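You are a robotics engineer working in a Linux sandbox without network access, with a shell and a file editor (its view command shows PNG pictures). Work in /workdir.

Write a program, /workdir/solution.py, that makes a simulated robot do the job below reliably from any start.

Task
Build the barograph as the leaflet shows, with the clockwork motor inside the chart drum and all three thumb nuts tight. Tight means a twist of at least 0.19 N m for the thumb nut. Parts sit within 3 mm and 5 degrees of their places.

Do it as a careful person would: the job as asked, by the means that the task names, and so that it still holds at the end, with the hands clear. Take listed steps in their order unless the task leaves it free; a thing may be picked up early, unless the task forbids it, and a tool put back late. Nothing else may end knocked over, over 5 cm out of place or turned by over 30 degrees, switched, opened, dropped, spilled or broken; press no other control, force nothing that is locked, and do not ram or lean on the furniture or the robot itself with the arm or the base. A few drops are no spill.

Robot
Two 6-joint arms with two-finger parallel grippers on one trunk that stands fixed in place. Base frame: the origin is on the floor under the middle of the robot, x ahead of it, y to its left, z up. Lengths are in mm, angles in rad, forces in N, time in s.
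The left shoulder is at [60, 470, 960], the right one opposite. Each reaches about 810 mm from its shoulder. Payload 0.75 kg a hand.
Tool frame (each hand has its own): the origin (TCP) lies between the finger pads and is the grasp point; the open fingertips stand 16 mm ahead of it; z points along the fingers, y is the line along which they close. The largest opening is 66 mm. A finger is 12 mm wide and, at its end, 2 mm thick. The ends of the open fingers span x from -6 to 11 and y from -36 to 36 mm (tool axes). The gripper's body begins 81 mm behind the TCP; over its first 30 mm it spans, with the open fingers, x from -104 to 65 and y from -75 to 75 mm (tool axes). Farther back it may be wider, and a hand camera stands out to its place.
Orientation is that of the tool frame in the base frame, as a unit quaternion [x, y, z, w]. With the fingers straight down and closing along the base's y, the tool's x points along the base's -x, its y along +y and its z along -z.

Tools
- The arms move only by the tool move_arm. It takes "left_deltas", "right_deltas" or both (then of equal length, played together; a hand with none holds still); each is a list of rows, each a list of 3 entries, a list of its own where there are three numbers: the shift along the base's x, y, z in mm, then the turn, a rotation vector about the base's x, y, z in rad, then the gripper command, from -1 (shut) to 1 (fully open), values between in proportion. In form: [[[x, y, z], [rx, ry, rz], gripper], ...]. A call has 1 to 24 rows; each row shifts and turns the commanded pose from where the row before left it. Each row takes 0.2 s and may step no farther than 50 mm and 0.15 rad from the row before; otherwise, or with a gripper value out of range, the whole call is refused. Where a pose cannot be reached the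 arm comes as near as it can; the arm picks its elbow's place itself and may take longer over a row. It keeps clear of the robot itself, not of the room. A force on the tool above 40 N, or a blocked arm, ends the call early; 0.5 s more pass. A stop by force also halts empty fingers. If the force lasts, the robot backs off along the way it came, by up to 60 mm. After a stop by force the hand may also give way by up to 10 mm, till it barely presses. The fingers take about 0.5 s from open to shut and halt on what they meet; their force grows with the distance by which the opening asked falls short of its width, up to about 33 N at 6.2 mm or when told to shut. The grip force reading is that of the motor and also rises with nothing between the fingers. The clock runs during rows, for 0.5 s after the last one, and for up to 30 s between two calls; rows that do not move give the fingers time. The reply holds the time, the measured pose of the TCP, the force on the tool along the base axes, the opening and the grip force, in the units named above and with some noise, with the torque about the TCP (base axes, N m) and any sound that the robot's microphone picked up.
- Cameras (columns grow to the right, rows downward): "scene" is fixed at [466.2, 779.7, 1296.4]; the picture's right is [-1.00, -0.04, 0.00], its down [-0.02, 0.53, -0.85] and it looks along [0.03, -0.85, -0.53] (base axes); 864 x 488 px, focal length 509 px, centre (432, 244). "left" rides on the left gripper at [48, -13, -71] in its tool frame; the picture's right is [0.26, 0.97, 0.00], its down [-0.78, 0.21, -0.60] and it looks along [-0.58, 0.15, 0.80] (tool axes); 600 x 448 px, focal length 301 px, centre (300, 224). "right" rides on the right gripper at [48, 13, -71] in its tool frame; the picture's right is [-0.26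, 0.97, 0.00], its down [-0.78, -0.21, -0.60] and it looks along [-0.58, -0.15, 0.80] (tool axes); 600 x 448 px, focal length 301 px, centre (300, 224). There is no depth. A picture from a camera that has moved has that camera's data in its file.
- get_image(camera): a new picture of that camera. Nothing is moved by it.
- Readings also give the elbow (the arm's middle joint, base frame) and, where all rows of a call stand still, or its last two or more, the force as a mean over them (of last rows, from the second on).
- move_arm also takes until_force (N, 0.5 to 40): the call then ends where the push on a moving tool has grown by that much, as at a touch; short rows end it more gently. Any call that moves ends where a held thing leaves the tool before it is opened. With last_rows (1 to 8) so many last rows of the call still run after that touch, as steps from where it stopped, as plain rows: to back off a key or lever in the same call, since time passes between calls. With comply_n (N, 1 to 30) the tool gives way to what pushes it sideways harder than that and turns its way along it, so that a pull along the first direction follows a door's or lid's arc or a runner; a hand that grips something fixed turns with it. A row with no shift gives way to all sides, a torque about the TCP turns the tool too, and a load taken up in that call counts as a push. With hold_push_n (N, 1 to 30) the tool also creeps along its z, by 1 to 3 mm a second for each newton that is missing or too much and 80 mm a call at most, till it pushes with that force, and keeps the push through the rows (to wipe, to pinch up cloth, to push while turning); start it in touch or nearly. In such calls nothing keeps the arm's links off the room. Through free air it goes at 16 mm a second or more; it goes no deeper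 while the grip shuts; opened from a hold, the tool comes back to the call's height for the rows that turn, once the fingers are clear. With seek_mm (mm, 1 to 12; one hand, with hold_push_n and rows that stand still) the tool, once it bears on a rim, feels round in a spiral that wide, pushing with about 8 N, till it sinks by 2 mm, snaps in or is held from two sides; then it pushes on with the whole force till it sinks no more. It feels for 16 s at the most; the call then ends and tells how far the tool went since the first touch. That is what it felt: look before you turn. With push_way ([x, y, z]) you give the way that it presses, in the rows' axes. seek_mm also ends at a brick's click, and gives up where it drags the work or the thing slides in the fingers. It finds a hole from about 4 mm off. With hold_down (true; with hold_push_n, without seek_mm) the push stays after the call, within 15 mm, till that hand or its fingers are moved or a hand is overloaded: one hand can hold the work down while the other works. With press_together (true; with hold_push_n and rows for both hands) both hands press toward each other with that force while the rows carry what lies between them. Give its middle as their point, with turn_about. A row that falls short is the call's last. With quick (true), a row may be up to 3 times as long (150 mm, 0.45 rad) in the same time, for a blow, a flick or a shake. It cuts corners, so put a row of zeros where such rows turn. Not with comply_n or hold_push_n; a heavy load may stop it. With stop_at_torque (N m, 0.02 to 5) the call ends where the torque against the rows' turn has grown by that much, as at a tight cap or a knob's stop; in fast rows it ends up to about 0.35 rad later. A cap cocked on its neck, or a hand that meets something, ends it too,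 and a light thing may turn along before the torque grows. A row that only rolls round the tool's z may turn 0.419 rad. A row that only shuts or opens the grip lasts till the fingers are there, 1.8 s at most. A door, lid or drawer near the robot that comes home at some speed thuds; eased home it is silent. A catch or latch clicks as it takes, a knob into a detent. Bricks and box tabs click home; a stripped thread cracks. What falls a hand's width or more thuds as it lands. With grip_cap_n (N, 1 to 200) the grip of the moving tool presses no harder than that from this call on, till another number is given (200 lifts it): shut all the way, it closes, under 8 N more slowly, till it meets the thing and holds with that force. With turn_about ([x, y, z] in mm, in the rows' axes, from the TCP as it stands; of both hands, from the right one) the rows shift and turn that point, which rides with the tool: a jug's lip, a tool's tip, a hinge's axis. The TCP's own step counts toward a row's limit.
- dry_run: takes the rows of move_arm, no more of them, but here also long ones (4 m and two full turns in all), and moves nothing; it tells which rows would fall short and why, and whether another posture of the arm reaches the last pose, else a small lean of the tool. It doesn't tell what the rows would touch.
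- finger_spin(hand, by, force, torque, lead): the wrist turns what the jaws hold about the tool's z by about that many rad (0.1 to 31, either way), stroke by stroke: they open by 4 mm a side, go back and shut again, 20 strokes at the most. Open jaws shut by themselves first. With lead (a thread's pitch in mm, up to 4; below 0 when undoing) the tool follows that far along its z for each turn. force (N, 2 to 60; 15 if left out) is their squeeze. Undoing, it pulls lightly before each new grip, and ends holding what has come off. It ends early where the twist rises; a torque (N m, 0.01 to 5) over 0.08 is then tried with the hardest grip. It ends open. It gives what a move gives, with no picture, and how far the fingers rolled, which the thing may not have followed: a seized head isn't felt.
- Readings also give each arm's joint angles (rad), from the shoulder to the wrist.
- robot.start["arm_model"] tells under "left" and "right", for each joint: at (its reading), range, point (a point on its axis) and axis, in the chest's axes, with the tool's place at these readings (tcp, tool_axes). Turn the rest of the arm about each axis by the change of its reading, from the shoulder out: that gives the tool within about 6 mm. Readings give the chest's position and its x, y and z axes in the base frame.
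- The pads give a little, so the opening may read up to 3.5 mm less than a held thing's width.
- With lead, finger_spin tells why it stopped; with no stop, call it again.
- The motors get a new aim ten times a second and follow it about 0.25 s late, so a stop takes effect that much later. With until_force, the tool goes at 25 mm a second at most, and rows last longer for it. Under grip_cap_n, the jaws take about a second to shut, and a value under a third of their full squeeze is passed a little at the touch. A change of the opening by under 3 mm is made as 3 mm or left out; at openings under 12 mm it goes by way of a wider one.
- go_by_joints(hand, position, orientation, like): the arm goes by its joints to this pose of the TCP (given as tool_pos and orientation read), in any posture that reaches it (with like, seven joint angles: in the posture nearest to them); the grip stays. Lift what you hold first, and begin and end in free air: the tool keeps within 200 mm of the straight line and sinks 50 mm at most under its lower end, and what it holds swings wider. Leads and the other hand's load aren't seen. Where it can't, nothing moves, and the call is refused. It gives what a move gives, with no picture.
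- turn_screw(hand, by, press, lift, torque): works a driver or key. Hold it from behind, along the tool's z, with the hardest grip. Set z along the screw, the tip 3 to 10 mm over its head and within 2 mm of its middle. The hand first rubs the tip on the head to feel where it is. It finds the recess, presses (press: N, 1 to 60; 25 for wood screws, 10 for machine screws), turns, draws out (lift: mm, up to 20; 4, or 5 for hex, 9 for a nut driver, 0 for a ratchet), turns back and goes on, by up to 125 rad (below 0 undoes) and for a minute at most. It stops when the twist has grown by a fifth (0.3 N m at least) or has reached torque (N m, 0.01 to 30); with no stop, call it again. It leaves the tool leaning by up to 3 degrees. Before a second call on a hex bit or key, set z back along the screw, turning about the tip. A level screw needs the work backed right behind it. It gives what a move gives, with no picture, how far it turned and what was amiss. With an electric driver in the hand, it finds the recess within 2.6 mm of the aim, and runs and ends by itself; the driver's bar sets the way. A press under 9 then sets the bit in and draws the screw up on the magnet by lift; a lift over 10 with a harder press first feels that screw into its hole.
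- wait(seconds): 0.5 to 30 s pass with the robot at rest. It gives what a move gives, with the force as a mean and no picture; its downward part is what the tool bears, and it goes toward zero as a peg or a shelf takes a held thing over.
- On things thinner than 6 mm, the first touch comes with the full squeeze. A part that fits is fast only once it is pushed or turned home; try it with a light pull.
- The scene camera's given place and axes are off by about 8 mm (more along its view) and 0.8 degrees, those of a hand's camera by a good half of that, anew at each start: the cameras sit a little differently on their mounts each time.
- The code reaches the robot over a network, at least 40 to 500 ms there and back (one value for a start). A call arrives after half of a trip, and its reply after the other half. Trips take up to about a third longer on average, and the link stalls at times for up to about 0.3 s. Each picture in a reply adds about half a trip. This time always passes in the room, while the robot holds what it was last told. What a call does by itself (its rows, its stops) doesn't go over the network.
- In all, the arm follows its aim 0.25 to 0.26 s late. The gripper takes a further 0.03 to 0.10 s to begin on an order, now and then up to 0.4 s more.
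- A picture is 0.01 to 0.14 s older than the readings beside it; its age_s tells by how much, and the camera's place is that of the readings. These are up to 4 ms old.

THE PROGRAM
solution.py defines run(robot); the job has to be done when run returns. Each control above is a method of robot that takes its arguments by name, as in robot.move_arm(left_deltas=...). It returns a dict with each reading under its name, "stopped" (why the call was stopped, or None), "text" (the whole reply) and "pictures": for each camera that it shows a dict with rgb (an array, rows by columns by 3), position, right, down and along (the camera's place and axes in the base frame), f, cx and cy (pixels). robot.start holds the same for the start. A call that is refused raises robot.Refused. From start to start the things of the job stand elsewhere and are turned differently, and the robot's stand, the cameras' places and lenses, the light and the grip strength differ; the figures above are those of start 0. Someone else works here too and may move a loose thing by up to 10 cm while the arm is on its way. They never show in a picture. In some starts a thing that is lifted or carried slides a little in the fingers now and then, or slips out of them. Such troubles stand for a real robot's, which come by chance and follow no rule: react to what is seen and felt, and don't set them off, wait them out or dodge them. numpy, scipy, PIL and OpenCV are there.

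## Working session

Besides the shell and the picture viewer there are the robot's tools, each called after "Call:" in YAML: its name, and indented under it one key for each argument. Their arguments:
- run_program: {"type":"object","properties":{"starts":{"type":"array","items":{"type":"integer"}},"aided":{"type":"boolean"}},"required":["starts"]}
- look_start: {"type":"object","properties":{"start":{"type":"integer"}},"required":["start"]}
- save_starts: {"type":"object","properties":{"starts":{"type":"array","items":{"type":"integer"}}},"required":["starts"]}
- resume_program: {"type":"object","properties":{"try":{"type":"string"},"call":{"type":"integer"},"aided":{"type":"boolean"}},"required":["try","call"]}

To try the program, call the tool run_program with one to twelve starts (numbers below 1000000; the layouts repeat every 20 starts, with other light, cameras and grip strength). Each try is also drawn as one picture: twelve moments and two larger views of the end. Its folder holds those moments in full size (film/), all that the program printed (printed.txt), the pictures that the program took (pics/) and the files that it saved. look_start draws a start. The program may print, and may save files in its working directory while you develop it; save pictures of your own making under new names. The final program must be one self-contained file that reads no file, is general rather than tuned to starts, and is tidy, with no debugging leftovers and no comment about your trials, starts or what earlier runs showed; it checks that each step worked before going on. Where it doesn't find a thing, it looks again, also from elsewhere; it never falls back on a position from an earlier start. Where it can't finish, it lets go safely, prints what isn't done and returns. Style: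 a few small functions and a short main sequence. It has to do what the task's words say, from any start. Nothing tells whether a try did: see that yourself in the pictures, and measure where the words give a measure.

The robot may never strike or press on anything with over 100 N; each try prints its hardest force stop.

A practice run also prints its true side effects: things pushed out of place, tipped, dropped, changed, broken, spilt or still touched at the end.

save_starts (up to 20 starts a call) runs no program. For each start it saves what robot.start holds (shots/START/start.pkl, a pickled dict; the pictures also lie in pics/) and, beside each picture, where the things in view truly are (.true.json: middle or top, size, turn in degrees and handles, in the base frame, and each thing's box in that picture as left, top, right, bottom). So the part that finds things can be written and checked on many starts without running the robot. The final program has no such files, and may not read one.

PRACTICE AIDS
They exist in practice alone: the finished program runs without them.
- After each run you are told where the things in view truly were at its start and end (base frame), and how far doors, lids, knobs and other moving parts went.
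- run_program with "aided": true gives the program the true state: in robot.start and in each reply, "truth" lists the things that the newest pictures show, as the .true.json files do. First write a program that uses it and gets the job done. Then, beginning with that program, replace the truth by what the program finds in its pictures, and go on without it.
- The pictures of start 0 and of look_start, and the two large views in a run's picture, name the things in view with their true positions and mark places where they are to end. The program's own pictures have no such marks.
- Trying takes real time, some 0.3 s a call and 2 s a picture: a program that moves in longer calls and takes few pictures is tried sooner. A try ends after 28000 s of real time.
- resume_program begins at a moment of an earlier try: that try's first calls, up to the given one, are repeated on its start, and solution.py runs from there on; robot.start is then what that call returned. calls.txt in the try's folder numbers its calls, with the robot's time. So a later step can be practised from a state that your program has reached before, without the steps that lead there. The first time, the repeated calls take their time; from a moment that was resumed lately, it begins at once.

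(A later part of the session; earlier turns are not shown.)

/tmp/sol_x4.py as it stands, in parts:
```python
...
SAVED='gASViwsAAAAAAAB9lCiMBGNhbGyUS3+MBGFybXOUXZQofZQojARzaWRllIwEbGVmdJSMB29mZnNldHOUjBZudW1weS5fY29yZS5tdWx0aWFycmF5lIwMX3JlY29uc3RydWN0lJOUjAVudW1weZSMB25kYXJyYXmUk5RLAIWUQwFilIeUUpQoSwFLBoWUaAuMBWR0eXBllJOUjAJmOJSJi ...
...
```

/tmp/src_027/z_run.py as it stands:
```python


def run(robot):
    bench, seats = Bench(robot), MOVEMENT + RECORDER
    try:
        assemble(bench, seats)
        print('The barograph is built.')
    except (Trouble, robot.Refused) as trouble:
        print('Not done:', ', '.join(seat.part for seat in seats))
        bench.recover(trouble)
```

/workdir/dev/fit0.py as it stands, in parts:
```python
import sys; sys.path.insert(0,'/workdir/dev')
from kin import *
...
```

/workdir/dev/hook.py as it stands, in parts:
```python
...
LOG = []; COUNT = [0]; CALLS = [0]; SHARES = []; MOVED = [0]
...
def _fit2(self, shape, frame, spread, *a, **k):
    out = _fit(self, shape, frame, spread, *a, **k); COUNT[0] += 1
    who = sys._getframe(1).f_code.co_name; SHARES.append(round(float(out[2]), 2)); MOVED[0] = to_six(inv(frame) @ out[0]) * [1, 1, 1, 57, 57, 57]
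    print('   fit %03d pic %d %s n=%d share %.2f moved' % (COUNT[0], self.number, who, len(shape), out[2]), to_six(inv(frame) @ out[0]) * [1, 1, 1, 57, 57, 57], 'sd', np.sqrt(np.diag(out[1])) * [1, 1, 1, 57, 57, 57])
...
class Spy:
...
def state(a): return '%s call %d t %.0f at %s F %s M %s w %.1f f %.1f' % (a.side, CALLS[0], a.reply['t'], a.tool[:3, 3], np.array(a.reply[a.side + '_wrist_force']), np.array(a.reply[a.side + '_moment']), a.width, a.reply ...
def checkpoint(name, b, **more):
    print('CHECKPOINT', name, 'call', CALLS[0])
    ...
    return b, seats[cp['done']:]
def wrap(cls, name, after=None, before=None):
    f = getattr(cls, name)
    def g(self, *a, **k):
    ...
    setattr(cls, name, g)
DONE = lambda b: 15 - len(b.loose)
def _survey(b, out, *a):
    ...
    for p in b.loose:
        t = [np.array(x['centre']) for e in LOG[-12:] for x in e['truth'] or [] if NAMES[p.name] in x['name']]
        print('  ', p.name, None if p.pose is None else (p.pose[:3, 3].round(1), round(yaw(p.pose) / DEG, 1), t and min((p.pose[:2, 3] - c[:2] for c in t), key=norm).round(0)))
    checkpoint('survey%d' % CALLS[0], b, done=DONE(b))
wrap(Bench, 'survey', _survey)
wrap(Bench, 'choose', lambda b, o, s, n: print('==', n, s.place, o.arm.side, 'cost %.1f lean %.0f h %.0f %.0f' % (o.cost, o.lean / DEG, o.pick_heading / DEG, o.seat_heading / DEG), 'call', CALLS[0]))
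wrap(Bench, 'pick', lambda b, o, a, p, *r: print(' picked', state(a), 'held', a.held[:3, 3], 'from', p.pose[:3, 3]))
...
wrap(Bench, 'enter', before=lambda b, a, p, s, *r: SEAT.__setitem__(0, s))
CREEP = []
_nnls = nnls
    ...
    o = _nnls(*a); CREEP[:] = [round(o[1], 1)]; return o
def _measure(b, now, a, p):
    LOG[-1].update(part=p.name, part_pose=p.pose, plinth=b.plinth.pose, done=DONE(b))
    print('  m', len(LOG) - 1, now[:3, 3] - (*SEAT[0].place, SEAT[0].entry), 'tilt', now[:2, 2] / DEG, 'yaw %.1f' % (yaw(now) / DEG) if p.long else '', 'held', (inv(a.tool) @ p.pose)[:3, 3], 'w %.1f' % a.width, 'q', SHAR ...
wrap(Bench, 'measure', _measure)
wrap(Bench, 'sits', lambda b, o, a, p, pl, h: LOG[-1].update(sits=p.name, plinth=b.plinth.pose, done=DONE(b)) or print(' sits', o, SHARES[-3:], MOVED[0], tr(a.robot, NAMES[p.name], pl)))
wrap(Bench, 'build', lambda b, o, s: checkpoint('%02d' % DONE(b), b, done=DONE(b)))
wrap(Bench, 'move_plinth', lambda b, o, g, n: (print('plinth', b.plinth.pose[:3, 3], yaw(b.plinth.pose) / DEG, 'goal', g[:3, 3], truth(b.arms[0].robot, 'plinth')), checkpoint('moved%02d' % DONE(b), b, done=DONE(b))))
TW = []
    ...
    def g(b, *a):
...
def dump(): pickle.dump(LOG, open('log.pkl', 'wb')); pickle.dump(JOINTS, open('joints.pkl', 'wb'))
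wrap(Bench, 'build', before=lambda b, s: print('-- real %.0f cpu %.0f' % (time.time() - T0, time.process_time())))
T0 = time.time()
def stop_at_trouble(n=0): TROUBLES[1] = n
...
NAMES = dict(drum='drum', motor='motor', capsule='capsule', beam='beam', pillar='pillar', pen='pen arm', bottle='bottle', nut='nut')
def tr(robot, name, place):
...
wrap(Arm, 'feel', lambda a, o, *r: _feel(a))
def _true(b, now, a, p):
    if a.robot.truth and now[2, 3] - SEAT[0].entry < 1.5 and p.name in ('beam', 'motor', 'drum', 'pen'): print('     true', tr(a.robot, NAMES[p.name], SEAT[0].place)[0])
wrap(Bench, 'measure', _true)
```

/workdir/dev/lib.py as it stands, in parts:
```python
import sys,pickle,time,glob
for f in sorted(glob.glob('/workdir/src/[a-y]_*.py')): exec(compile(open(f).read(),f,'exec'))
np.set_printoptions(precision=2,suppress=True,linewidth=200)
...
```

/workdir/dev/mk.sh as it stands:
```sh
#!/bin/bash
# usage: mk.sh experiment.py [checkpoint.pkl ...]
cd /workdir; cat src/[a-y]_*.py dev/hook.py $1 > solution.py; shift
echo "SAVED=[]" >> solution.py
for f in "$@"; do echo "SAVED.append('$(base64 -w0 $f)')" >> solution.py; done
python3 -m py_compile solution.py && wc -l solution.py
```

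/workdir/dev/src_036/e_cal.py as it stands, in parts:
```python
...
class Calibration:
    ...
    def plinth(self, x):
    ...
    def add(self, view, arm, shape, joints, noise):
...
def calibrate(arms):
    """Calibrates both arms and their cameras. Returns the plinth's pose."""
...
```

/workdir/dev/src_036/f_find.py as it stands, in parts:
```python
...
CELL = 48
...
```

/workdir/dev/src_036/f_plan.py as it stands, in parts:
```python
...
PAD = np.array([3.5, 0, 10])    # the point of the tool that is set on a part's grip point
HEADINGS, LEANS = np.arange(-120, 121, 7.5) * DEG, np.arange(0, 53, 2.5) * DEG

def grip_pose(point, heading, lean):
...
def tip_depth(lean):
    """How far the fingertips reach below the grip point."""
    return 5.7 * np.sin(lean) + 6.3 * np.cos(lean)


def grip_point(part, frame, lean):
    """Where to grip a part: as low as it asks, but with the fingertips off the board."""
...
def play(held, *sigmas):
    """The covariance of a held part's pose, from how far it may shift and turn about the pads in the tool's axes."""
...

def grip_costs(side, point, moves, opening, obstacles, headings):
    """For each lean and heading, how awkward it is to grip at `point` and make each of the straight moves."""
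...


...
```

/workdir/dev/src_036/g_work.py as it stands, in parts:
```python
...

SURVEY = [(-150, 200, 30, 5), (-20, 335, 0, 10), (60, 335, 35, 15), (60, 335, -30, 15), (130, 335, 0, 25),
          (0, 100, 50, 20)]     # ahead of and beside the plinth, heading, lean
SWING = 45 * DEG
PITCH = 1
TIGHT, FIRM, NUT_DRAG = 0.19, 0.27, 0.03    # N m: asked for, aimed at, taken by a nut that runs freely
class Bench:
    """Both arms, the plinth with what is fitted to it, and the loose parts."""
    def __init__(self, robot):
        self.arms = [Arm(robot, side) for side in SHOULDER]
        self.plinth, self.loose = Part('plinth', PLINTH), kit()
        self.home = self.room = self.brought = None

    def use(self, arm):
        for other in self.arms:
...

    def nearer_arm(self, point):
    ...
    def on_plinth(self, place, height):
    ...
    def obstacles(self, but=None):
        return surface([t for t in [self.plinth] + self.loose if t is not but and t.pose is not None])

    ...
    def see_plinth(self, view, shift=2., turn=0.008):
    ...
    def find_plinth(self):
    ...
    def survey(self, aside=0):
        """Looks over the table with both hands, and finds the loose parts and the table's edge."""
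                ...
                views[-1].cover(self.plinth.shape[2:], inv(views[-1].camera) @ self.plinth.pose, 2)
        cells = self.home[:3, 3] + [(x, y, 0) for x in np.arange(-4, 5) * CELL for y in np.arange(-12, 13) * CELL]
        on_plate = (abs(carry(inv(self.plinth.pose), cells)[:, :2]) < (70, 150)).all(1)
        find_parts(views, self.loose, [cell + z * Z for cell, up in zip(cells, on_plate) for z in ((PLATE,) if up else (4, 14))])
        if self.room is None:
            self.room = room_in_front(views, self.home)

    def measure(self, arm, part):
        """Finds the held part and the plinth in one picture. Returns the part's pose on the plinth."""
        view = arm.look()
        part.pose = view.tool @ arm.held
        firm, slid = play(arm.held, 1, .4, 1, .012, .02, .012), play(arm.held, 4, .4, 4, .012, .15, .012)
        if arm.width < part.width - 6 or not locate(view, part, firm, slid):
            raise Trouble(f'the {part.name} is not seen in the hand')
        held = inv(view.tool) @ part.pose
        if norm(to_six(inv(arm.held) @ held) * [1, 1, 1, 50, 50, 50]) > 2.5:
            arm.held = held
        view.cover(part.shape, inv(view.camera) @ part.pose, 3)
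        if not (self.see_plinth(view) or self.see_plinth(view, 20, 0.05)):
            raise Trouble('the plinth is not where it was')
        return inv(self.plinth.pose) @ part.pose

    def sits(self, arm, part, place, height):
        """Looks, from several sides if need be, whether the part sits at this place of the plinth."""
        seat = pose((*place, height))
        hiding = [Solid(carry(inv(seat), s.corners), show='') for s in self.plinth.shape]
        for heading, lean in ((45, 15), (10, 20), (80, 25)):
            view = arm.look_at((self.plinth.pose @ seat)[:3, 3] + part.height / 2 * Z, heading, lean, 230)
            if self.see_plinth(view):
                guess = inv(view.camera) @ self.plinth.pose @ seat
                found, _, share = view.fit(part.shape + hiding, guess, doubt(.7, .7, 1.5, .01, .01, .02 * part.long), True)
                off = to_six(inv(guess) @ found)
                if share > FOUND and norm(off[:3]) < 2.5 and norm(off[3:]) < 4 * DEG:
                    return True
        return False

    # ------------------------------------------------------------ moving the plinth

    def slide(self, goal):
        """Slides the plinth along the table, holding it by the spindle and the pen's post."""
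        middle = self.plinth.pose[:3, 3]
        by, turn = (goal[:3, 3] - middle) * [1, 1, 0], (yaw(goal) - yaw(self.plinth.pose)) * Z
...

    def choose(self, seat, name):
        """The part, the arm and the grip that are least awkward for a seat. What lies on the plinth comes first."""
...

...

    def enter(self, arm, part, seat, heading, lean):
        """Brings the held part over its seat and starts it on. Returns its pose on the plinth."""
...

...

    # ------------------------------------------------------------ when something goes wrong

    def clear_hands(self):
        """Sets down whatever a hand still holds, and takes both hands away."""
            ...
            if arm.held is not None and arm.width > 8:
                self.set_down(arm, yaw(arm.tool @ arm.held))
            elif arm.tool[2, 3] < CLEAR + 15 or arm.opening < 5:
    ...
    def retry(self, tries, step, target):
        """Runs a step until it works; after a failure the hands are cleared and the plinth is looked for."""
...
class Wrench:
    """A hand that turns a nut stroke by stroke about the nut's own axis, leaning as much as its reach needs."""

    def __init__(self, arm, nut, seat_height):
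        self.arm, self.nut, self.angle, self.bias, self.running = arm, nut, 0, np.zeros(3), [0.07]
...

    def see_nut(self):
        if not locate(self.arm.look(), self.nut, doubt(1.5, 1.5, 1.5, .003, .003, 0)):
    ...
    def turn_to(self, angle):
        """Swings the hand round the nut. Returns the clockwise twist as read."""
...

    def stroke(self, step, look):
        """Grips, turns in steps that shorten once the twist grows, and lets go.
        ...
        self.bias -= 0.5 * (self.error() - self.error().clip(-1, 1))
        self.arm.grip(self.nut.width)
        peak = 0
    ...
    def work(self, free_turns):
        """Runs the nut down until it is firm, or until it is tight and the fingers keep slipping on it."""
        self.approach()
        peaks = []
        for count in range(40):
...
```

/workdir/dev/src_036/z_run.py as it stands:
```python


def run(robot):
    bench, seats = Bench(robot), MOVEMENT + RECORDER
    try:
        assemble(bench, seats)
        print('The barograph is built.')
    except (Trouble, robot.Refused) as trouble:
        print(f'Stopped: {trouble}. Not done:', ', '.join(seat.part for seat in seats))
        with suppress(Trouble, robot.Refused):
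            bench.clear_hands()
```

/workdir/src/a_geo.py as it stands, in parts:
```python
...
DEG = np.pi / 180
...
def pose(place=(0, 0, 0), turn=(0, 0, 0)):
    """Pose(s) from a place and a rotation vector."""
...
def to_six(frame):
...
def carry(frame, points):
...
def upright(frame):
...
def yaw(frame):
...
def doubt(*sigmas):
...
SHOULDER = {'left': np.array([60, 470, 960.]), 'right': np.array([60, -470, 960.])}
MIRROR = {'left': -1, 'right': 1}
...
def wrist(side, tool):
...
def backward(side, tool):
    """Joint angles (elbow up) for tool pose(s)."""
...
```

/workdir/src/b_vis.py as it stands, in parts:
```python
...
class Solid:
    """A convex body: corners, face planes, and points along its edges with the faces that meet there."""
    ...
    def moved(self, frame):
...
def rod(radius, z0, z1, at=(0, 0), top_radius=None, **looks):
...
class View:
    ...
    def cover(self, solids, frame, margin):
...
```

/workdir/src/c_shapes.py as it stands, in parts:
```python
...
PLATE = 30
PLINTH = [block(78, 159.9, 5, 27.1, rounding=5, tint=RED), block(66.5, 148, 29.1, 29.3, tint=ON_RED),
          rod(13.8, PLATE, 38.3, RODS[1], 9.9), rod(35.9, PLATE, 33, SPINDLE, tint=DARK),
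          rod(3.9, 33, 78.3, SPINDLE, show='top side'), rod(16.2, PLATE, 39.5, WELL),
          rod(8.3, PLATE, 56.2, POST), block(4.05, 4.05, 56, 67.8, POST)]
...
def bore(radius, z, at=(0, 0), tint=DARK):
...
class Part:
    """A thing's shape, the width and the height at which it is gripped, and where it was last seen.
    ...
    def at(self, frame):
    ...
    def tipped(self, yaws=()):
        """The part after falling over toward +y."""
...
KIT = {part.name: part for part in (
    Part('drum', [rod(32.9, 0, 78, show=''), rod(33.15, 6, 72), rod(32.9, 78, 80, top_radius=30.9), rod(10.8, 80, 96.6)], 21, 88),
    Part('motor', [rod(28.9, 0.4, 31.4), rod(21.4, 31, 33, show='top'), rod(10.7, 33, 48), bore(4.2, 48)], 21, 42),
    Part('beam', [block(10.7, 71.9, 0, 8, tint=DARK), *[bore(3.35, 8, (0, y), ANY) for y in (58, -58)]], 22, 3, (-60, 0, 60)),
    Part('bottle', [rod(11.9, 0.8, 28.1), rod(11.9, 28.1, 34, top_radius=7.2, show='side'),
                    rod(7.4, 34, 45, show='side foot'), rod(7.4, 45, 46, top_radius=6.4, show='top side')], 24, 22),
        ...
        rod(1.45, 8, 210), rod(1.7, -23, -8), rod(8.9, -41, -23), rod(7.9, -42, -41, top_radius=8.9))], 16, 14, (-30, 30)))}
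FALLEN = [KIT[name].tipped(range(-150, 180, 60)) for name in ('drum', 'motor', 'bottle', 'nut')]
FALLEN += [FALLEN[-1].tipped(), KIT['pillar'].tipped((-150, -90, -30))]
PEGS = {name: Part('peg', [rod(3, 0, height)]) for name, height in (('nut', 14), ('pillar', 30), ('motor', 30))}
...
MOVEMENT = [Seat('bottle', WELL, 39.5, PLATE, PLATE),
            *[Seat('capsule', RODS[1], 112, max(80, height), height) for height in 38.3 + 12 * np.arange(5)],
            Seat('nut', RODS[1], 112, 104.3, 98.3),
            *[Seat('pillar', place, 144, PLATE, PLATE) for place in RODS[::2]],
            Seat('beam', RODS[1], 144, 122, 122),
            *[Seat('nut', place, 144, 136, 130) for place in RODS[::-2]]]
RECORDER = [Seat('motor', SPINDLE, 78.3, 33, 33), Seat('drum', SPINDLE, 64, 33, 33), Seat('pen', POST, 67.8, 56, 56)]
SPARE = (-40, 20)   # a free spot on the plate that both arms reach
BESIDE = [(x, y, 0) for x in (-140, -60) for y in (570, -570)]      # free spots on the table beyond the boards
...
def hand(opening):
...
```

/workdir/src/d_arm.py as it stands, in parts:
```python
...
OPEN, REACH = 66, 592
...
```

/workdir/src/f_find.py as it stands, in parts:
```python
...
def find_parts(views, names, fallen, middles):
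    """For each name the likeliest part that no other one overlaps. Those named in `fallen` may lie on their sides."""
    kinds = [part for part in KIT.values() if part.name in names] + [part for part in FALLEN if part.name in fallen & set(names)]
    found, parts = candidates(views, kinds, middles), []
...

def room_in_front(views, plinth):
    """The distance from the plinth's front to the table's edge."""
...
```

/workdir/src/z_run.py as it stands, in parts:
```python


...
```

```bash
cd /workdir; cat > dev/ed.py <<'E'
def sub(f,a,b):
    f='/workdir/src/'+f+'.py' if '/' not in f else f
    s=open(f).read(); assert s.count(a)==1,(f,a,s.count(a)); open(f,'w').write(s.replace(a,b))
def between(f,a,b,new):
    f='/workdir/src/'+f+'.py' if '/' not in f else f
    s=open(f).read(); assert s.count(a)==1,(f,a,s.count(a)); i=s.index(a); j=s.index(b,i) if b else len(s); open(f,'w').write(s[:i]+new+s[j:])
E
python3 - <<'E'
import sys; sys.path.insert(0,'/workdir/dev')
from ed import *
between('c_shapes','FALLEN = [KIT','PEGS =','''LYING = {name: KIT[name].tipped(range(-150, 0 if name == 'pillar' else 180, 60))
         for name in ('drum', 'motor', 'bottle', 'pillar', 'nut')}
OVERTURNED_NUT = LYING['nut'].tipped()
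HUB = Part('hub', [rod(8, 14, 16.6, show='foot side'), bore(2.7, 16.7)])     # what shows on top of an overturned nut
''')
sub('f_find',"kinds = [part for part in KIT.values() if part.name in names] + [part for part in FALLEN if part.name in fallen & set(names)]",
 "kinds = [KIT[name] for name in KIT if name in names] + [LYING[name] for name in LYING if name in fallen & set(names)]")
sub('f_find','def room_in_front','''def overturned(view, nut):
    """Whether what looks like a standing nut has its hub on top."""
    offsets = pose(np.random.default_rng(0).normal(0, 0.2, (30, 3)))
    return best_of([view], [(HUB, nut.pose, offsets)], 1)[0][0] > 0.035


def room_in_front''')
sub('f_plan',"HEADINGS, LEANS = np.arange(-120, 121, 7.5) * DEG, np.arange(0, 53, 2.5) * DEG",
"HEADINGS, LEANS = np.arange(-180, 180, 7.5) * DEG, np.arange(0, 53, 2.5) * DEG\nRIGHTING_LEANS = np.arange(-37.5, 53, 5) * DEG")
sub('f_plan',"return 5.7 * np.sin(lean) +","return 5.7 * abs(np.sin(lean)) +")
between('f_plan','def grip_costs',None,'''def grip_costs(side, point, moves, opening, obstacles, headings, leans=LEANS):
    """For each lean and heading, how awkward it is to grip at `point` and make each of the straight moves."""
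    tools = grip_pose(point, headings[None], leans[:, None])
    stretch = np.max([norm(wrist(side, pose(move) @ tools), axis=-1) for move in [0 * Z, *moves]], 0)
    _, _, _, roll, pitch, twist = np.moveaxis(abs(backward(side, tools)), -1, 0)
    possible = (stretch < REACH + 5) & (wrist(side, tools)[..., 0] > 160) & (roll < 2.4) & (pitch < 2.1) & (twist < 2.95)
    near = obstacles[(norm((obstacles - point)[:, :2], axis=1) < 220) & (obstacles[:, 2] > point[2] - 12)]
    near = np.unique((near / 2).round() * 2, axis=0)
    solids, room = hand(min(opening, OPEN)), np.full(tools.shape[:2], -np.inf)
    for index in zip(*np.nonzero(possible)):
        points = carry(inv(tools[index]), near)
        room[index] = min([(points @ s.planes[:, :3].T + s.planes[:, 3]).max(1).min(initial=12) for s in solids]
                          + [carry(tools[index], s.corners)[:, 2].min() - TABLE - 12 for s in solids[2:]])
    return (np.where(room > -4, (12 - room)**2 / 6, np.inf) + (stretch - REACH + 12).clip(0)**2 / 40
            + 4 * abs(leans[:, None]) + twist + 100 * (0.5 - pitch).clip(0) + 100 * (roll - 1.7).clip(0))


Plan = namedtuple('Plan', 'cost arm part goal pick place', defaults=[None] * 5)     # pick, place: heading and lean


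def plans(arm, part, goal, depth, obstacles):
    """Ways to pick a part up and to lower it by `depth` to `goal`. The lean stays the same, so that the part stays
    upright, or it changes by a quarter turn, so that a fallen part is righted."""
    final = part.righted or part
    for way in np.array([1, -1] if part.righted else [MIRROR[arm.side]]) * np.pi / 2:
        leans = (RIGHTING_LEANS, RIGHTING_LEANS + way) if part.righted else (LEANS, LEANS)
        total, grips = 0, []
        for kind, frame, rise, gap, lean in ((part, part.pose, part.height - part.grip + 35, 20, leans[0]),
                                             (final, goal, depth + 38, 10, leans[1])):
            headings = np.array([yaw(frame) + way]) if kind.long else HEADINGS
            costs = grip_costs(arm.side, grip_point(kind, frame, 0.6), [rise * Z], kind.width + gap, obstacles, headings, lean)
            total += costs.min(1)
            grips.append(np.c_[headings[costs.argmin(1)], lean])
        yield Plan(total.min(), arm, part, goal, *(grip[total.argmin()] for grip in grips))
''')

between('g_work','SURVEY = [','SWING =','''SURVEY = [(-150, 200, 30, 5), (-100, 480, -10, 5), (-20, 335, 0, 10), (60, 335, 35, 15), (60, 335, -30, 15),
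          (130, 335, 0, 25), (0, 100, 50, 20)]     # ahead of and beside the plinth, heading, lean
''')
between('g_work',"        self.plinth, self.loose = Part","    def use(",'''        self.plinth, self.seats = Part('plinth', PLINTH), MOVEMENT + RECORDER
        self.loose, self.pegs, self.fallen = [], [], set()
        self.home = self.room = None
        self.brought = False    # whether a part may already be on the next seat

''')
sub('g_work',"[self.plinth] + self.loose if t is not but and t.pose is not None]","[self.plinth] + self.loose + self.pegs if t is not but or t.righted]")
between('g_work',"        cells = self.home","    # ------------------------------------------------------------ moving the plinth",'''        cells = self.home[:3, 3] + [(x, y, 0) for x in np.arange(-4, 5) * CELL for y in np.arange(-12, 13) * CELL]
        on_plate = (abs(carry(inv(self.plinth.pose), cells)[:, :2]) < (70, 150)).all(1)
        self.loose = find_parts(views, [seat.part for seat in self.seats], self.fallen,
                                [cell + z * Z for cell, up in zip(cells, on_plate) for z in ((PLATE,) if up else (4, 14))])
        if self.room is None:
            self.room = room_in_front(views, self.home)
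            self.pegs = [PEGS[part.name].at(part.pose) for part in self.loose if part.name in PEGS]

    def see_load(self, arm):
        """Finds the held part in a new picture. Returns the picture with that part masked."""
        view, part = arm.look(), arm.load
        part.pose = view.tool @ arm.held
        firm, slid = play(arm.held, 1, .4, 1, .012, .02, .012), play(arm.held, 4, .4, 4, .012, .15, .012)
        if arm.width < part.width - 6 or not locate(view, part, firm, slid):
            raise Trouble(f'the {part.name} is not seen in the hand')
        held = inv(view.tool) @ part.pose
        if norm(to_six(inv(arm.held) @ held) * [1, 1, 1, 50, 50, 50]) > 2.5:
            arm.held = held
        view.cover(part.shape, inv(view.camera) @ part.pose, 3)
        return view

    def measure(self, arm):
        """Finds the held part and the plinth in one picture. Returns the part's pose on the plinth."""
        view = self.see_load(arm)
        if not (self.see_plinth(view) or self.see_plinth(view, 20, 0.05)):
            raise Trouble('the plinth is not where it was')
        return inv(self.plinth.pose) @ arm.load.pose

    def sits(self, arm, seat, height):
        """Looks, from several sides if need be, whether a part is on its seat at this height."""
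        frame, part = pose((*seat.place, height)), copy(KIT[seat.part])
        part.shape = part.shape + [Solid(carry(inv(frame), s.corners), show='') for s in self.plinth.shape]
        near, far = doubt(.7, .7, 1.5, .01, .01, .02 * part.long), doubt(1, 1, 6, .04, .04, .04 * part.long)
        for heading, lean in ((45, 15), (10, 20), (80, 25)):
            view = arm.look_at((self.plinth.pose @ frame)[:3, 3] + part.height / 2 * Z, heading, lean, 230)
            if self.see_plinth(view):
                expected = part.pose = self.plinth.pose @ frame
                if locate(view, part, near, far, 0.36):
                    off = to_six(inv(expected) @ part.pose)
                    if norm(off[:3]) < 2.5 and norm(off[3:]) < 3.5 * DEG:
                        return True
        return False

''')
between('g_work',"    def choose(self","    def enter(",'''    def best_plan(self, parts, goals, depth=0):
        return min((plan for part in parts for arm in self.arms for goal in goals
                    for plan in plans(arm, part, goal, depth, self.obstacles(part))),
                   key=lambda plan: plan.cost, default=Plan(np.inf))

    def choose(self, seat):
        """The least awkward next move toward filling a seat, and whether it leads straight there: a part that has
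        fallen over or stands awkwardly is first put down elsewhere. What stands on the plinth comes first."""
        parts = [part for part in self.loose if part.name == seat.part]
        on_plate = [part for part in parts if part.pose[2, 3] > TABLE + 24]
        standing = [part for part in on_plate or parts if not part.righted]
        plan = self.best_plan(standing, [self.on_plinth(seat.place, seat.release)], seat.entry - seat.release)
        if plan.cost < 60 and (on_plate or seat.part != 'nut' or plan.place[1] < 31 * DEG):     # nuts are hard to see edge-on
            return plan, True
        plan = self.best_plan([part for part in standing if not part.long], [self.on_plinth(SPARE, PLATE)])
        if plan.cost > 60:
            plan = self.best_plan(on_plate or parts, pose(self.home[:3, 3] + BESIDE))
        if plan.cost == np.inf:
            raise Trouble(f'no {seat.part} is found within reach')
        return plan, False

    def reach_for(self, arm, part, heading, lean):
        """Brings the open fingers round a part. Draws back, and tells so, if it proves to be an overturned nut."""
        def goal(up):
            return grip_point(part, part.pose, lean) + up * Z

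        top, expected = part.height - part.grip, part.pose
        arm.opening = OPEN
        arm.travel(grip_pose(goal(top + 35), heading, lean))
        for up, sigma in ((top + 18, 4), (8, 2)):
            view, spread = arm.look(), doubt(sigma, sigma, sigma / 2, .005, .005, .01 * sigma * part.long)
            seen = locate(view, part, spread, 6 * spread + doubt(0, 0, 0, .04, .04, 0))
            if not seen or norm((part.pose - expected)[:3, 3]) > 15:
                raise Trouble(f'the {part.name} is not where it was')
            if part.shape is KIT['nut'].shape and overturned(view, part):
                self.loose[self.loose.index(part)] = OVERTURNED_NUT.at(pose(part.pose[:3, 3] + 4 * Z))
                return False
            part.pose, arm.opening = upright(part.pose), min(OPEN, part.width + 20)
            turn = to_six(grip_pose(0, heading + yaw(part.pose) - yaw(expected), lean) @ inv(arm.tool))[5] * part.long
            arm.shift(goal(up) - carry(arm.tool, [PAD])[0], 6, turn * Z, goal(up))
        for up in (3, 0):
            arm.shift(goal(up) - carry(arm.tool, [PAD])[0])
        return True

    def lift(self, arm, part, place):
        """Grips a part and lifts it. A fallen one counts from now on as it will be with the hand at `place`."""
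        held, tool = inv(arm.tool) @ part.pose, grip_pose(0, *place)
        arm.grip(part.width)
        self.loose.remove(part)
        arm.load, arm.held = copy(part.righted or part), pose(-held[1, 3] * Y) @ held
        if part.righted:
            turned = tool @ arm.held @ pose(part.grip * Z)
            arm.held = inv(tool) @ pose(turned[:3, 3] - arm.load.grip * Z, np.arctan2(turned[0, 2], -turned[1, 2]) * Z)
        arm.stand = part.pose if arm.stand is None else pose(arm.stand[:3, 3], yaw(tool @ arm.held) * Z)
        arm.shift(12 * Z)
        arm.shift(24 * Z, 5)

    def set_down(self, arm):
        """Puts the held part down upright and draws back."""
        arm.travel(pose(18 * Z) @ arm.stand @ inv(arm.held))
        with suppress(Trouble):
            self.see_load(arm)
        for up in (8, 3, -1):
            now = arm.tool @ arm.held
            arm.shift((arm.stand - now)[:3, 3] * [up > 3, up > 3, 1] + up * Z, 3, np.cross(now[:3, 2], Z), now[:3, 3])
        self.loose.append(arm.load.at(upright(arm.tool @ arm.held)))
        arm.let_go(arm.width + 14)
        arm.shift(45 * Z, 8)

    def fetch(self, seat):
        """Picks up a part for a seat. Returns the plan by which it is held."""
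        for _ in range(7):
            plan, direct = self.choose(seat)
            arm = self.use(plan.arm)
            if self.reach_for(arm, plan.part, *plan.pick):
                arm.stand = plan.goal if not direct else None if plan.part.long else self.on_plinth(SPARE, PLATE)
                self.lift(arm, plan.part, plan.place)
                if direct:
                    return plan
                self.set_down(arm)
        raise Trouble(f'no {seat.part} is got ready')

    def steer(self, arm, now, point, angle):
        """Moves the held part from its pose `now` on the plinth to stand upright at a point of the plinth."""
        part, axes = arm.load, self.plinth.pose[:3, :3]
        turn = np.cross(now[:3, 2], Z) + (angle - yaw(now)) * part.long * Z
        arm.creep(axes @ (point - now[:3, 3]), 2.5, axes @ turn, part.pose[:3, 3],
                  np.array([.25, .25, 1.5, .01, .01, .004 if part.long else .02]))
        return self.measure(arm)

''')
between('g_work',"    def enter(","    # ------------------------------------------------------------ when something",'''    def enter(self, arm, seat, heading, lean):
        """Brings the held part over its seat and starts it on. Returns its pose on the plinth."""
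        mouth = np.r_[seat.place, seat.entry + 2]
        outward = (self.on_plinth(seat.place, 0)[:3, 3] - SHOULDER[arm.side]) * [1, 1, 0]
        slant = Z + 0.25 * np.cross(Z, outward) / norm(outward)     # so that the first joint keeps its way
        swing = 0.25 * DEG * (seat.part == 'pen')                   # so that the nib clears the drum
        tool = grip_pose(0, heading + 36 * swing, lean)
        tool[:3, 3] = carry(self.plinth.pose, [mouth + 36 * slant])[0] - tool[:3, :3] @ arm.held[:3, 3]
        arm.travel(tool)
        self.brought = True
        for short in (2, 4, 0, 2, 4, 0):
            now = self.measure(arm)
            aim = mouth - short * np.array([np.cos(heading), np.sin(heading), 0]) @ self.plinth.pose[:3, :3]
            for up in (22, 12, 4, 1, 1):
                if now[2, 3] - mouth[2] > up + 1.5 or (up == 1 and norm((now[:3, 3] - aim)[:2]) > 1.8):
                    now = self.steer(arm, now, aim + up * slant, up * swing)
            arm.shift(min(0, seat.entry - 2.5 - now[2, 3]) * Z, 1.5)
            for _ in range(2):
                arm.feel(0.04 * (seat.part == 'beam'))
                now = self.measure(arm)
                if now[2, 3] + 58 * abs(now[2, 1]) * (seat.part == 'beam') < seat.entry - 4:
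                    return now
            arm.shift(34 * Z, 4)
        raise Trouble(f'the {seat.part} does not go on')

    def lower(self, arm, seat, now):
        """Takes a part that is started on down to its seat, lets go and draws back."""
        for extra in (1.5, 4):
            if now[2, 3] > seat.release + 2.2:
                arm.shift((seat.release - extra - now[2, 3]) * Z, 4)
                now = self.measure(arm)
        arm.let_go(arm.load.width + 10)
        arm.shift((seat.entry + 30 - seat.release) * Z, 12)

    def fit(self, seat, attempt):
        """Fetches a part, puts it in its seat and sees that it is there."""
        height = seat.release if seat.part == 'nut' else seat.height
        if attempt:
            if self.brought and self.sits(self.nearer_arm(self.on_plinth(seat.place, 0)[:3, 3]), seat, height):
                return
            self.fallen.add(seat.part)
            self.survey((-50, 0, 50)[attempt % 3])
        self.brought = False
        plan = self.fetch(seat)
        self.lower(plan.arm, seat, self.enter(plan.arm, seat, *plan.place))
        if not self.sits(plan.arm, seat, height):
            raise Trouble(f'the {seat.part} is not seen in its place')

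    def tighten(self, seat, attempt):
        nut = KIT['nut'].at(self.on_plinth(seat.place, seat.height + 3))
        arm = self.nearer_arm(nut.pose[:3, 3])
        Wrench(arm, nut).work(0 if attempt else (seat.release - seat.height) / PITCH - 0.75)
        self.find_plinth()
        if not self.sits(self.use(arm), seat, seat.height):
            raise Trouble('the nut is not seen in its place')

    def build_next(self):
        seat = self.seats[0]
        self.retry(8, self.fit, seat)
        if seat.part == 'nut':
            self.retry(3, self.tighten, seat)
        self.plinth.shape = self.plinth.shape + [s.moved(pose((*seat.place, seat.height))) for s in KIT[seat.part].shape]
        self.seats = self.seats[1:]

''')
sub('g_work',"                self.set_down(arm, yaw(arm.tool @ arm.held))","                self.set_down(arm)")
between('g_work',"    def __init__(self, arm, nut, seat_height):","    def see_nut",'''    def __init__(self, arm, nut):
        self.arm, self.nut, self.angle, self.bias, self.running = arm, nut, 0, np.zeros(3), [0.07]
        self.outward = np.arctan2(*(nut.pose[:3, 3] - SHOULDER[arm.side])[1::-1])
        stretch = norm(wrist(arm.side, grip_pose(nut.pose[:3, 3] + 20 * Z, self.outward + SWING, LEANS)), axis=1)
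        self.lean = LEANS[np.argmax(stretch < REACH + 3)]

    def point(self):
        return self.nut.pose[:3, 3] + (tip_depth(self.lean) + 4.5) * Z

    def tool(self, angle, up=0):
        return grip_pose(self.point() + up * Z + self.bias, self.outward + angle, self.lean)

    def error(self):
        return carry(self.arm.tool, [PAD])[0] - self.point()

''')
between('g_work',"    def stroke(self","        self.arm.grip(self.nut.width)",'''    def wind_back(self, look):
        """Swings the open hand back and centres it on the nut."""
        self.turn_to(SWING)
        if look:
            self.see_nut()
        for _ in range(4):
            self.bias -= 0.5 * (self.error() - self.error().clip(-1, 1))
            if norm(self.error()) < 2.5:
                break
            self.turn_to(SWING)

    def stroke(self, step):
        """Grips, turns in steps that shorten once the twist grows, and lets go.
        Returns the highest twist beyond that of the freely running nut and the joints."""
''')
between('g_work',"        peaks = []",None,'''        peaks = [0]
        for count in range(42):
            self.wind_back(count % 3 == 0 or peaks[-1] > 0.09)
            step = 2 * SWING if count * SWING / np.pi < free_turns else 0.2
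            peaks.append(self.stroke(step if peaks[-1] < TIGHT - NUT_DRAG else 0.06))
            if min(peaks[-2:]) >= FIRM or min(peaks[-3:]) > TIGHT - NUT_DRAG:
                return self.arm.shift(30 * Z, 8)
        raise Trouble('the nut does not get tight')


def assemble(bench):
    """The leaflet's steps. The rods lie at the arms' limit, so the plinth is drawn nearer while they are built on."""
    for arm in bench.arms:
        arm.relax()
        arm.park()
    bench.home = bench.plinth.pose = calibrate(bench.arms)
    bench.survey()
    for place, seats in ((pose(-min(125, bench.room - 20) * X) @ bench.home, MOVEMENT), (bench.home, RECORDER)):
        bench.retry(4, bench.move_plinth, place)
        for _ in seats:
            bench.build_next()
    for arm in bench.arms:
        arm.park()
''')
open('/workdir/src/z_run.py','w').write('''

def run(robot):
    bench = Bench(robot)
    try:
        assemble(bench)
        print('The barograph is built.')
    except (Trouble, robot.Refused) as trouble:
        print(f'Stopped: {trouble}. Not done:', ', '.join(seat.part for seat in bench.seats))
        with suppress(Trouble, robot.Refused):
            bench.clear_hands()
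''')

# hook
H='/workdir/dev/hook.py'
between(H,'def checkpoint(','def wrap(','''def kn(p): return p.name + ('' if not p.righted else '_lying' if not p.righted.righted else '_flipped')
KINDS = {kn(p): p for p in [*KIT.values(), *LYING.values(), OVERTURNED_NUT]}
def checkpoint(name, b, **more):
    print('CHECKPOINT', name, 'call', CALLS[0])
    pickle.dump(dict(call=CALLS[0], arms=[{k: v for k, v in a.__dict__.items() if k not in ('robot', 'reply', 'load')} for a in b.arms], loads=[a.load and kn(a.load) for a in b.arms], home=b.home, room=b.room, P=b.plinth.pose,
        loose=[(kn(p), p.pose) for p in b.loose], pegs=[(p.height, p.pose) for p in b.pegs], fallen=b.fallen, brought=b.brought, **more), open('cp_%s.pkl' % name, 'wb'))
def restore(robot):
    import base64
    b = Bench(robot); cp = min((pickle.loads(base64.b64decode(x)) for x in SAVED), key=lambda c: sum(norm(a.read - d['read']) for a, d in zip(b.arms, c['arms']))); b.cp = cp; CALLS[0] = cp['call']; b.home, b.room, b.plinth.pose = cp['home'], cp['room'], cp['P']
    for a, d, l in zip(b.arms, cp['arms'], cp.get('loads', [None, None])): a.__dict__.update(d); a.note(robot.start); a.load = l and copy(KINDS[l])
    b.loose = [KINDS[n].at(p) for n, p in cp['loose'] if p is not None]
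    b.pegs = [Part('peg', [rod(3, 0, h)]).at(p) for h, p in cp['pegs']] if 'pegs' in cp else [PEGS[p.name].at(p.pose) for p in b.loose if p.name in PEGS]
    b.fallen, b.brought = cp.get('fallen', set()), cp.get('brought', False)
    for s in b.seats[:cp['done']]: b.plinth.shape = b.plinth.shape + [x.moved(pose((*s.place, s.height))) for x in KIT[s.part].shape]
    b.seats = b.seats[cp['done']:]
    return b
''')
sub(H,"DONE = lambda b: 15 - len(b.loose)","DONE = lambda b: 15 - len(b.seats)")
sub(H,"LOG[-12:]","LOG[-14:]")
sub(H,"print('  ', p.name, None if","print('  ', kn(p), None if")
between(H,"wrap(Bench, 'choose'","CREEP = []",'''wrap(Bench, 'choose', lambda b, o, s: print('==', kn(o[0].part), s.place, o[0].arm.side, 'cost %.1f' % o[0].cost, o[0].pick / DEG, o[0].place / DEG, o[1] or o[0].goal[:3, 3], 'call', CALLS[0]))
wrap(Bench, 'lift', lambda b, o, a, p, *r: print(' picked', state(a), 'held', a.held[:3, 3], 'from', p.pose[:3, 3]))
wrap(Bench, 'set_down', lambda b, o, a: print(' set down', state(a), kn(b.loose[-1]), b.loose[-1].pose[:3, 3]))
SEAT = [None]
wrap(Bench, 'enter', before=lambda b, a, s, *r: SEAT.__setitem__(0, s))
_best_of = best_of
def best_of(views, trials, blur):
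    o = _best_of(views, trials, blur)
    if trials[0][0] is HUB: print('  hub %.3f' % o[0][0])
    PEAKS[:] = o; return o
PEAKS = []
''')
sub(H,"    checkpoint('survey%d'","""    for k in sorted({kn(p) for m, p, f in PEAKS}):
        out = []
        for m, p, f in PEAKS:
            if kn(p) == k and all(norm(f[:2, 3] - g[:2, 3]) > 15 for _, g in out): out.append((m, f))
        print('   peaks', k, ' '.join('%.3f@%d,%d,%d' % (m, *f[:3, 3]) for m, f in out[:7]))
    print('   tilted', {(x['name'], tuple(x['centre']), x['yaw'], x['tilt']) for e in LOG[-14:] for x in e['truth'] or [] if x['tilt']})
    checkpoint('survey%d'""")
sub(H,"def _measure(b, now, a, p):\n","def _measure(b, now, a):\n    p = a.load\n")
between(H,"wrap(Bench, 'sits'","wrap(Bench, 'move_plinth'",'''wrap(Bench, 'sits', lambda b, o, a, s, h: LOG[-1].update(sits=s.part, plinth=b.plinth.pose, done=DONE(b)) or print(' sits', o, SHARES[-3:], MOVED[0], tr(a.robot, NAMES[s.part], s.place)))
wrap(Bench, 'build_next', lambda b, o: checkpoint('%02d' % DONE(b), b, done=DONE(b)))
''')
sub(H,"wrap(Bench, 'build', before=lambda b, s:","wrap(Bench, 'build_next', before=lambda b:")
sub(H,"def _true(b, now, a, p):\n","def _true(b, now, a):\n    p = a.load\n")
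sub(H,"who = sys._getframe(1).f_code.co_name;","who = sys._getframe(1).f_code.co_name; who = sys._getframe(2).f_code.co_name if who == 'locate' else who;")
E
cat > dev/x10.py <<'E'
def main(robot):
    stop_at_trouble(8)
    assemble(Bench(robot))
    print('BUILT')
E
dev/mk.sh dev/x10.py
cat > dev/t.py <<'E'
import sys; sys.path.insert(0,'dev')
from lib import *
class A:
    def __init__(s,side): s.side=side
def kn(p): return p.name+('' if not p.righted else '_lying' if not p.righted.righted else '_flipped')
def bench(run,name):
    cp=pickle.load(open('runs/%s/cp_%s.pkl'%(run,name),'rb')); c0=pickle.load(open('runs/%s/cp_survey85.pkl'%run,'rb'))
    b=Bench.__new__(Bench); b.arms=[A('left'),A('right')]; b.home=cp['home']; b.plinth=Part('plinth',PLINTH).at(cp['P']); S=MOVEMENT+RECORDER
    b.plinth.shape=PLINTH+[x.moved(pose((*s.place,s.height))) for s in S[:cp['done']] for x in KIT[s.part].shape]; b.seats=S[cp['done']:]
    b.loose=[KIT[n].at(p) for n,p in cp['loose']]; b.pegs=[PEGS[n].at(p) for n,p in c0['loose'] if n in PEGS]
    return b
def show(o): return '%s %s %.0f %s %s %s'%(kn(o[0].part),o[0].arm.side,o[0].cost,(o[0].pick/DEG).round(),(o[0].place/DEG).round(),o[1] or o[0].goal[:2,3].round())
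if __name__=='__main__':
  for run in ('028_start7','027_start12'):
    for n in ['moved00']+['%02d'%i for i in range(1,12)]+['moved12','13','14']:
        b=bench(run,n); t=time.time(); print(n,show(b.choose(b.seats[0])),'%.1fs'%(time.time()-t))
E
cp dev/t.py dev/offl.py; python3 dev/t.py; grep -h "^==" runs/027_start12/out.txt
```

```text
1341 solution.py
moved00 bottle right 5 [52. 12.] [98. 12.] True 0.9s
01 capsule left 9 [-90.  42.] [-75.  42.] True 7.5s
02 capsule left 10 [-75.  42.] [-75.  42.] True 5.7s
03 capsule left 9 [60. 42.] [-75.  42.] True 4.2s
04 capsule left 9 [30. 42.] [-75.  42.] True 2.9s
05 capsule left 19 [-105.   42.] [-75.  42.] True 1.3s
06 nut right 0 [7. 0.] [45.  0.] True 4.0s
07 pillar right 2 [7. 7.] [52.  7.] True 0.7s
08 pillar right 1 [7. 2.] [52.  2.] True 0.4s
09 beam right 2 [88.  0.] [89.  0.] True 0.0s
10 nut right 0 [15.  0.] [38.  0.] True 2.1s
11 nut left 6 [-75.  30.] [-52.  30.] True 0.7s
moved12 motor left 5 [-22.  30.] [-45.  30.] True 0.5s
13 drum left 5 [ 0. 32.] [-45.  32.] True 0.2s
14 pen right 8 [88. 18.] [89. 18.] True 0.1s
moved00 bottle right 4 [38. 12.] [98. 12.] True 0.8s
01 capsule left 9 [-82.  42.] [-75.  42.] True 6.9s
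02 capsule left 9 [-75.  42.] [-75.  42.] True 5.1s
03 capsule left 9 [-75.  42.] [-75.  42.] True 3.5s
04 capsule left 9 [22. 42.] [-75.  42.] True 2.2s
05 capsule left 18 [-82.  40.] [-68.  40.] True 1.1s
06 nut right 1 [22.  7.] [45.  7.] True 3.3s
07 pillar right 4 [15. 20.] [45. 20.] True 0.3s
08 pillar right 3 [15. 15.] [38. 15.] True 0.3s
09 beam right 3 [94.  2.] [83.  2.] True 0.0s
10 nut right 0 [22.  0.] [38.  0.] True 2.1s
11 nut left 6 [30. 28.] [-52.  28.] True 0.7s
moved12 motor left 6 [ 0. 38.] [-38.  38.] True 0.2s
13 drum left 6 [ 7. 38.] [-38.  38.] True 0.1s
14 pen right 8 [94. 18.] [81. 18.] True 0.1s
== bottle (45, -128) right cost 3.9 lean 12 h -25 95 call 115
== capsule (20, -25) left cost 9.0 lean 42 h -80 -75 call 163
== capsule (20, -25) left cost 9.5 lean 42 h -75 -75 call 201
== capsule (20, -25) left cost 9.0 lean 42 h -75 -75 call 238
== capsule (20, -25) left cost 8.9 lean 42 h 20 -75 call 275
== capsule (20, -25) left cost 18.8 lean 40 h 20 -70 call 316
== nut (20, -25) right cost 1.1 lean 7 h 15 40 call 355
== pillar (20, 33) right cost 3.6 lean 20 h 10 45 call 615
== pillar (20, -83) right cost 3.4 lean 15 h 15 40 call 651
== beam (20, -25) right cost 2.7 lean 2 h 94 83 call 689
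== nut (20, 33) right cost 3.2 lean 15 h 60 45 call 724
== nut (20, -83) left cost 16.7 lean 50 h -100 -55 call 918
== nut (20, -83) right cost 3.9 lean 20 h 10 40 call 1053
== motor (3, 103) left cost 6.3 lean 38 h -5 -35 call 1270
== drum (3, 103) left cost 6.5 lean 38 h -35 -40 call 1310
== pen (-45, -105) right cost 7.7 lean 18 h 94 81 call 1348
```

```bash
cd /workdir; cat > dev/t.py <<'E'
import sys; sys.path.insert(0,'dev')
from offl import *
rng=np.random.default_rng(int(sys.argv[2]))
run=sys.argv[1]
for n,kind,N in (('moved00',LYING['bottle'],8),('08',LYING['pillar'],8),('11',OVERTURNED_NUT,3),('10',OVERTURNED_NUT,3),('11',LYING['nut'],4),('moved12',LYING['motor'],3),('13',LYING['drum'],4)):
    for i in range(N):
        b=bench(run,n); seat=b.seats[0]; p=b.choose(seat)[0].part
        b.loose=[q for q in b.loose if q.name!=p.name]
        while True:
            q=kind.at(pose(p.pose[:3,3]+rng.normal(size=3)*[35,35,0],(rng.choice(kind.yaws)+rng.uniform(-.5,.5))*Z))
            if not any(overlap(q,o) or norm(footprint(q)[0][:,None]-footprint(o)[0],axis=-1).min()<footprint(q)[1]+footprint(o)[1] for o in b.loose+b.pegs): break
        b.loose.append(q); out=['%s %d'%(q.pose[:2,3].round(),yaw(q.pose)/DEG)]
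        for k in range(5):
            try: o=b.choose(seat)
            except Trouble: out.append('FAIL'); break
            out.append(show(o))
            if o[1]: break
            b.loose.remove(o[0].part); b.loose.append((o[0].part.righted or o[0].part).at(o[0].goal))
        print(' | '.join(out),flush=True)
E
python3 dev/t.py 028_start7 0 > /tmp/a.txt & python3 dev/t.py 027_start12 1 > /tmp/b.txt; wait; cat /tmp/a.txt /tmp/b.txt | sed 's/  */ /g; s/\.//g'
```

```text
[ 413 -496] -132 | bottle_lying right 31 [-222 48] [-30 -42] [ 396 -675] | bottle right 4 [ 7 12] [98 12] True
[ 365 -513] -56 | bottle_lying right 26 [ 33 -38] [60 52] [ 476 -675] | bottle right 3 [-22 12] [98 12] True
[ 365 -517] 152 | bottle_lying right 12 [242 -38] [60 52] [ 476 -675] | bottle right 3 [-22 12] [98 12] True
[ 423 -454] -140 | bottle_lying right 40 [-230 52] [-30 -37] [ 396 -675] | bottle right 4 [ 7 12] [98 12] True
[ 421 -459] -121 | bottle_lying right 34 [-212 48] [-30 -42] [ 396 -675] | bottle right 4 [ 7 12] [98 12] True
[ 377 -507] 143 | bottle_lying right 12 [234 -38] [60 52] [ 476 -675] | bottle right 3 [-22 12] [98 12] True
[ 404 -472] 79 | FAIL
[ 386 -495] 34 | bottle_lying right 13 [124 -38] [60 52] [ 476 -675] | bottle right 3 [-22 12] [98 12] True
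[ 672 -314] -96 | FAIL
[ 608 -311] -130 | pillar_lying right 14 [-41 -7] [-135 82] [ 476 -675] | pillar right 1 [-22 0] [60 0] True
[ 601 -350] -4 | pillar_lying right 35 [ 85 -18] [-135 72] [ 476 -675] | pillar right 1 [-22 0] [60 0] True
[ 654 -383] -64 | FAIL
[ 596 -375] -5 | FAIL
[ 639 -316] -3 | FAIL
[ 655 -356] -31 | FAIL
[ 626 -337] -130 | FAIL
[436 326] 26 | nut_flipped left 36 [ 90 -38] [90 52] [476 465] | nut_lying left 44 [-90 52] [ 0 -37] [396 465] | nut left 7 [60 30] [-52 30] True
[440 299] 22 | nut_flipped left 22 [-128 52] [-90 -37] [396 465] | nut_lying left 44 [-90 52] [ 0 -37] [396 465] | nut left 7 [60 30] [-52 30] True
[383 246] 3 | nut_flipped left 22 [-128 52] [-90 -37] [396 465] | nut_lying left 44 [-90 52] [ 0 -37] [396 465] | nut left 7 [60 30] [-52 30] True
[ 377 -392] -4 | nut_flipped right 27 [-90 52] [-90 -37] [ 396 -675] | nut_lying right 44 [-90 52] [-30 -37] [ 396 -675] | nut right 0 [-30 0] [38 0] True
[ 459 -356] -7 | nut_flipped right 27 [105 52] [-90 -37] [ 396 -675] | nut_lying right 44 [-90 52] [-30 -37] [ 396 -675] | nut right 0 [-30 0] [38 0] True
[ 453 -438] -20 | nut_flipped right 27 [98 52] [-90 -37] [ 396 -675] | nut_lying right 44 [-90 52] [-30 -37] [ 396 -675] | nut right 0 [-30 0] [38 0] True
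[425 309] 25 | nut_lying left 51 [-65 52] [ 0 -37] [396 465] | nut left 7 [60 30] [-52 30] True
[344 292] 65 | FAIL
[358 307] 145 | nut_lying left 20 [56 52] [ 0 -37] [396 465] | nut left 7 [60 30] [-52 30] True
[326 314] -163 | nut_lying left 20 [-253 52] [ 0 -37] [396 465] | nut left 7 [60 30] [-52 30] True
[672 177] -98 | FAIL
[666 211] -72 | FAIL
[622 201] 164 | FAIL
[630 220] -137 | FAIL
[615 281] 93 | drum_lying left 29 [184 -28] [90 63] [476 465] | drum left 6 [-38 32] [-45 32] True
[577 337] 66 | drum_lying left 33 [156 -22] [-105 68] [476 465] | drum left 6 [-38 32] [-45 32] True
[548 326] 45 | drum_lying left 32 [136 -22] [-105 68] [476 465] | drum left 6 [-38 32] [-45 32] True
[ 471 -414] 79 | bottle_lying right 106 [169 -32] [82 58] [ 533 -622] | bottle right 3 [-15 15] [75 15] True
[ 475 -462] 152 | bottle_lying right 12 [243 -38] [68 52] [ 533 -622] | bottle right 3 [-15 15] [75 15] True
[ 470 -442] 106 | bottle_lying right 117 [197 -32] [82 58] [ 533 -622] | bottle right 3 [-15 15] [75 15] True
[ 442 -422] -95 | bottle_lying right 51 [ -6 -32] [82 58] [ 533 -622] | bottle right 3 [-15 15] [75 15] True
[ 432 -452] -150 | bottle_lying right 12 [-61 -38] [68 52] [ 533 -622] | bottle right 3 [-15 15] [75 15] True
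[ 494 -538] -87 | bottle_lying right 16 [ 2 -38] [68 52] [ 533 -622] | bottle right 3 [-15 15] [75 15] True
[ 444 -436] -82 | bottle_lying right 52 [ 7 -32] [82 58] [ 533 -622] | bottle right 3 [-15 15] [75 15] True
[ 441 -501] -9 | bottle_lying right 14 [-100 52] [-22 -37] [ 453 -622] | bottle right 4 [-45 12] [98 12] True
[ 666 -322] -47 | FAIL
[ 616 -287] -12 | pillar_lying right 49 [77 -2] [-112 88] [ 533 -622] | pillar right 1 [-15 0] [0 0] True
[ 633 -294] -139 | FAIL
[ 717 -298] -14 | FAIL
[ 685 -293] -154 | FAIL
[ 672 -330] -77 | FAIL
[ 617 -243] -89 | FAIL
[ 673 -308] -50 | FAIL
[431 382] 19 | nut_flipped left 22 [-105 52] [-90 -37] [533 518] | nut_lying left 44 [-90 52] [ 7 -37] [453 518] | nut left 6 [-45 28] [-52 28] True
[440 339] 19 | nut_flipped left 22 [68 52] [-90 -37] [453 518] | nut_lying left 44 [-90 52] [ 7 -37] [453 518] | nut left 6 [-45 28] [-52 28] True
[477 278] 11 | nut_flipped left 22 [-112 52] [-90 -37] [453 518] | nut_lying left 44 [-90 52] [ 7 -37] [453 518] | nut left 6 [-45 28] [-52 28] True
[ 441 -330] 25 | nut_flipped right 22 [112 52] [-90 -37] [ 453 -622] | nut_lying right 44 [-90 52] [-22 -37] [ 453 -622] | nut right 0 [-22 0] [38 0] True
[ 473 -239] -8 | nut_flipped right 37 [90 52] [-90 -37] [ 453 -622] | nut_lying right 44 [-90 52] [-22 -37] [ 453 -622] | nut right 0 [-22 0] [38 0] True
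[ 409 -286] 23 | nut_flipped right 22 [142 52] [-90 -37] [ 453 -622] | nut_lying right 44 [-90 52] [-22 -37] [ 453 -622] | nut right 0 [-22 0] [38 0] True
[477 320] 49 | nut_lying left 116 [140 -38] [-82 52] [533 518] | nut left 6 [-38 28] [-52 28] True
[431 326] -15 | nut_lying left 26 [-105 52] [ 7 -37] [453 518] | nut left 6 [-45 28] [-52 28] True
[455 396] -31 | nut_lying left 21 [-121 52] [ 7 -37] [453 518] | nut left 6 [-45 28] [-52 28] True
[473 296] -133 | nut_lying left 49 [-43 -38] [-82 52] [533 518] | nut left 6 [-38 28] [-52 28] True
[614 274] -24 | FAIL
[665 186] 56 | motor_lying left 38 [147 -32] [-90 58] [533 518] | motor left 7 [45 38] [-38 38] True
[618 200] -143 | FAIL
[643 300] -49 | FAIL
[644 308] 9 | drum_lying left 26 [-80 52] [ 7 -37] [453 518] | drum left 8 [-30 38] [-38 38] True
[677 309] -168 | FAIL
[607 338] -123 | FAIL
```

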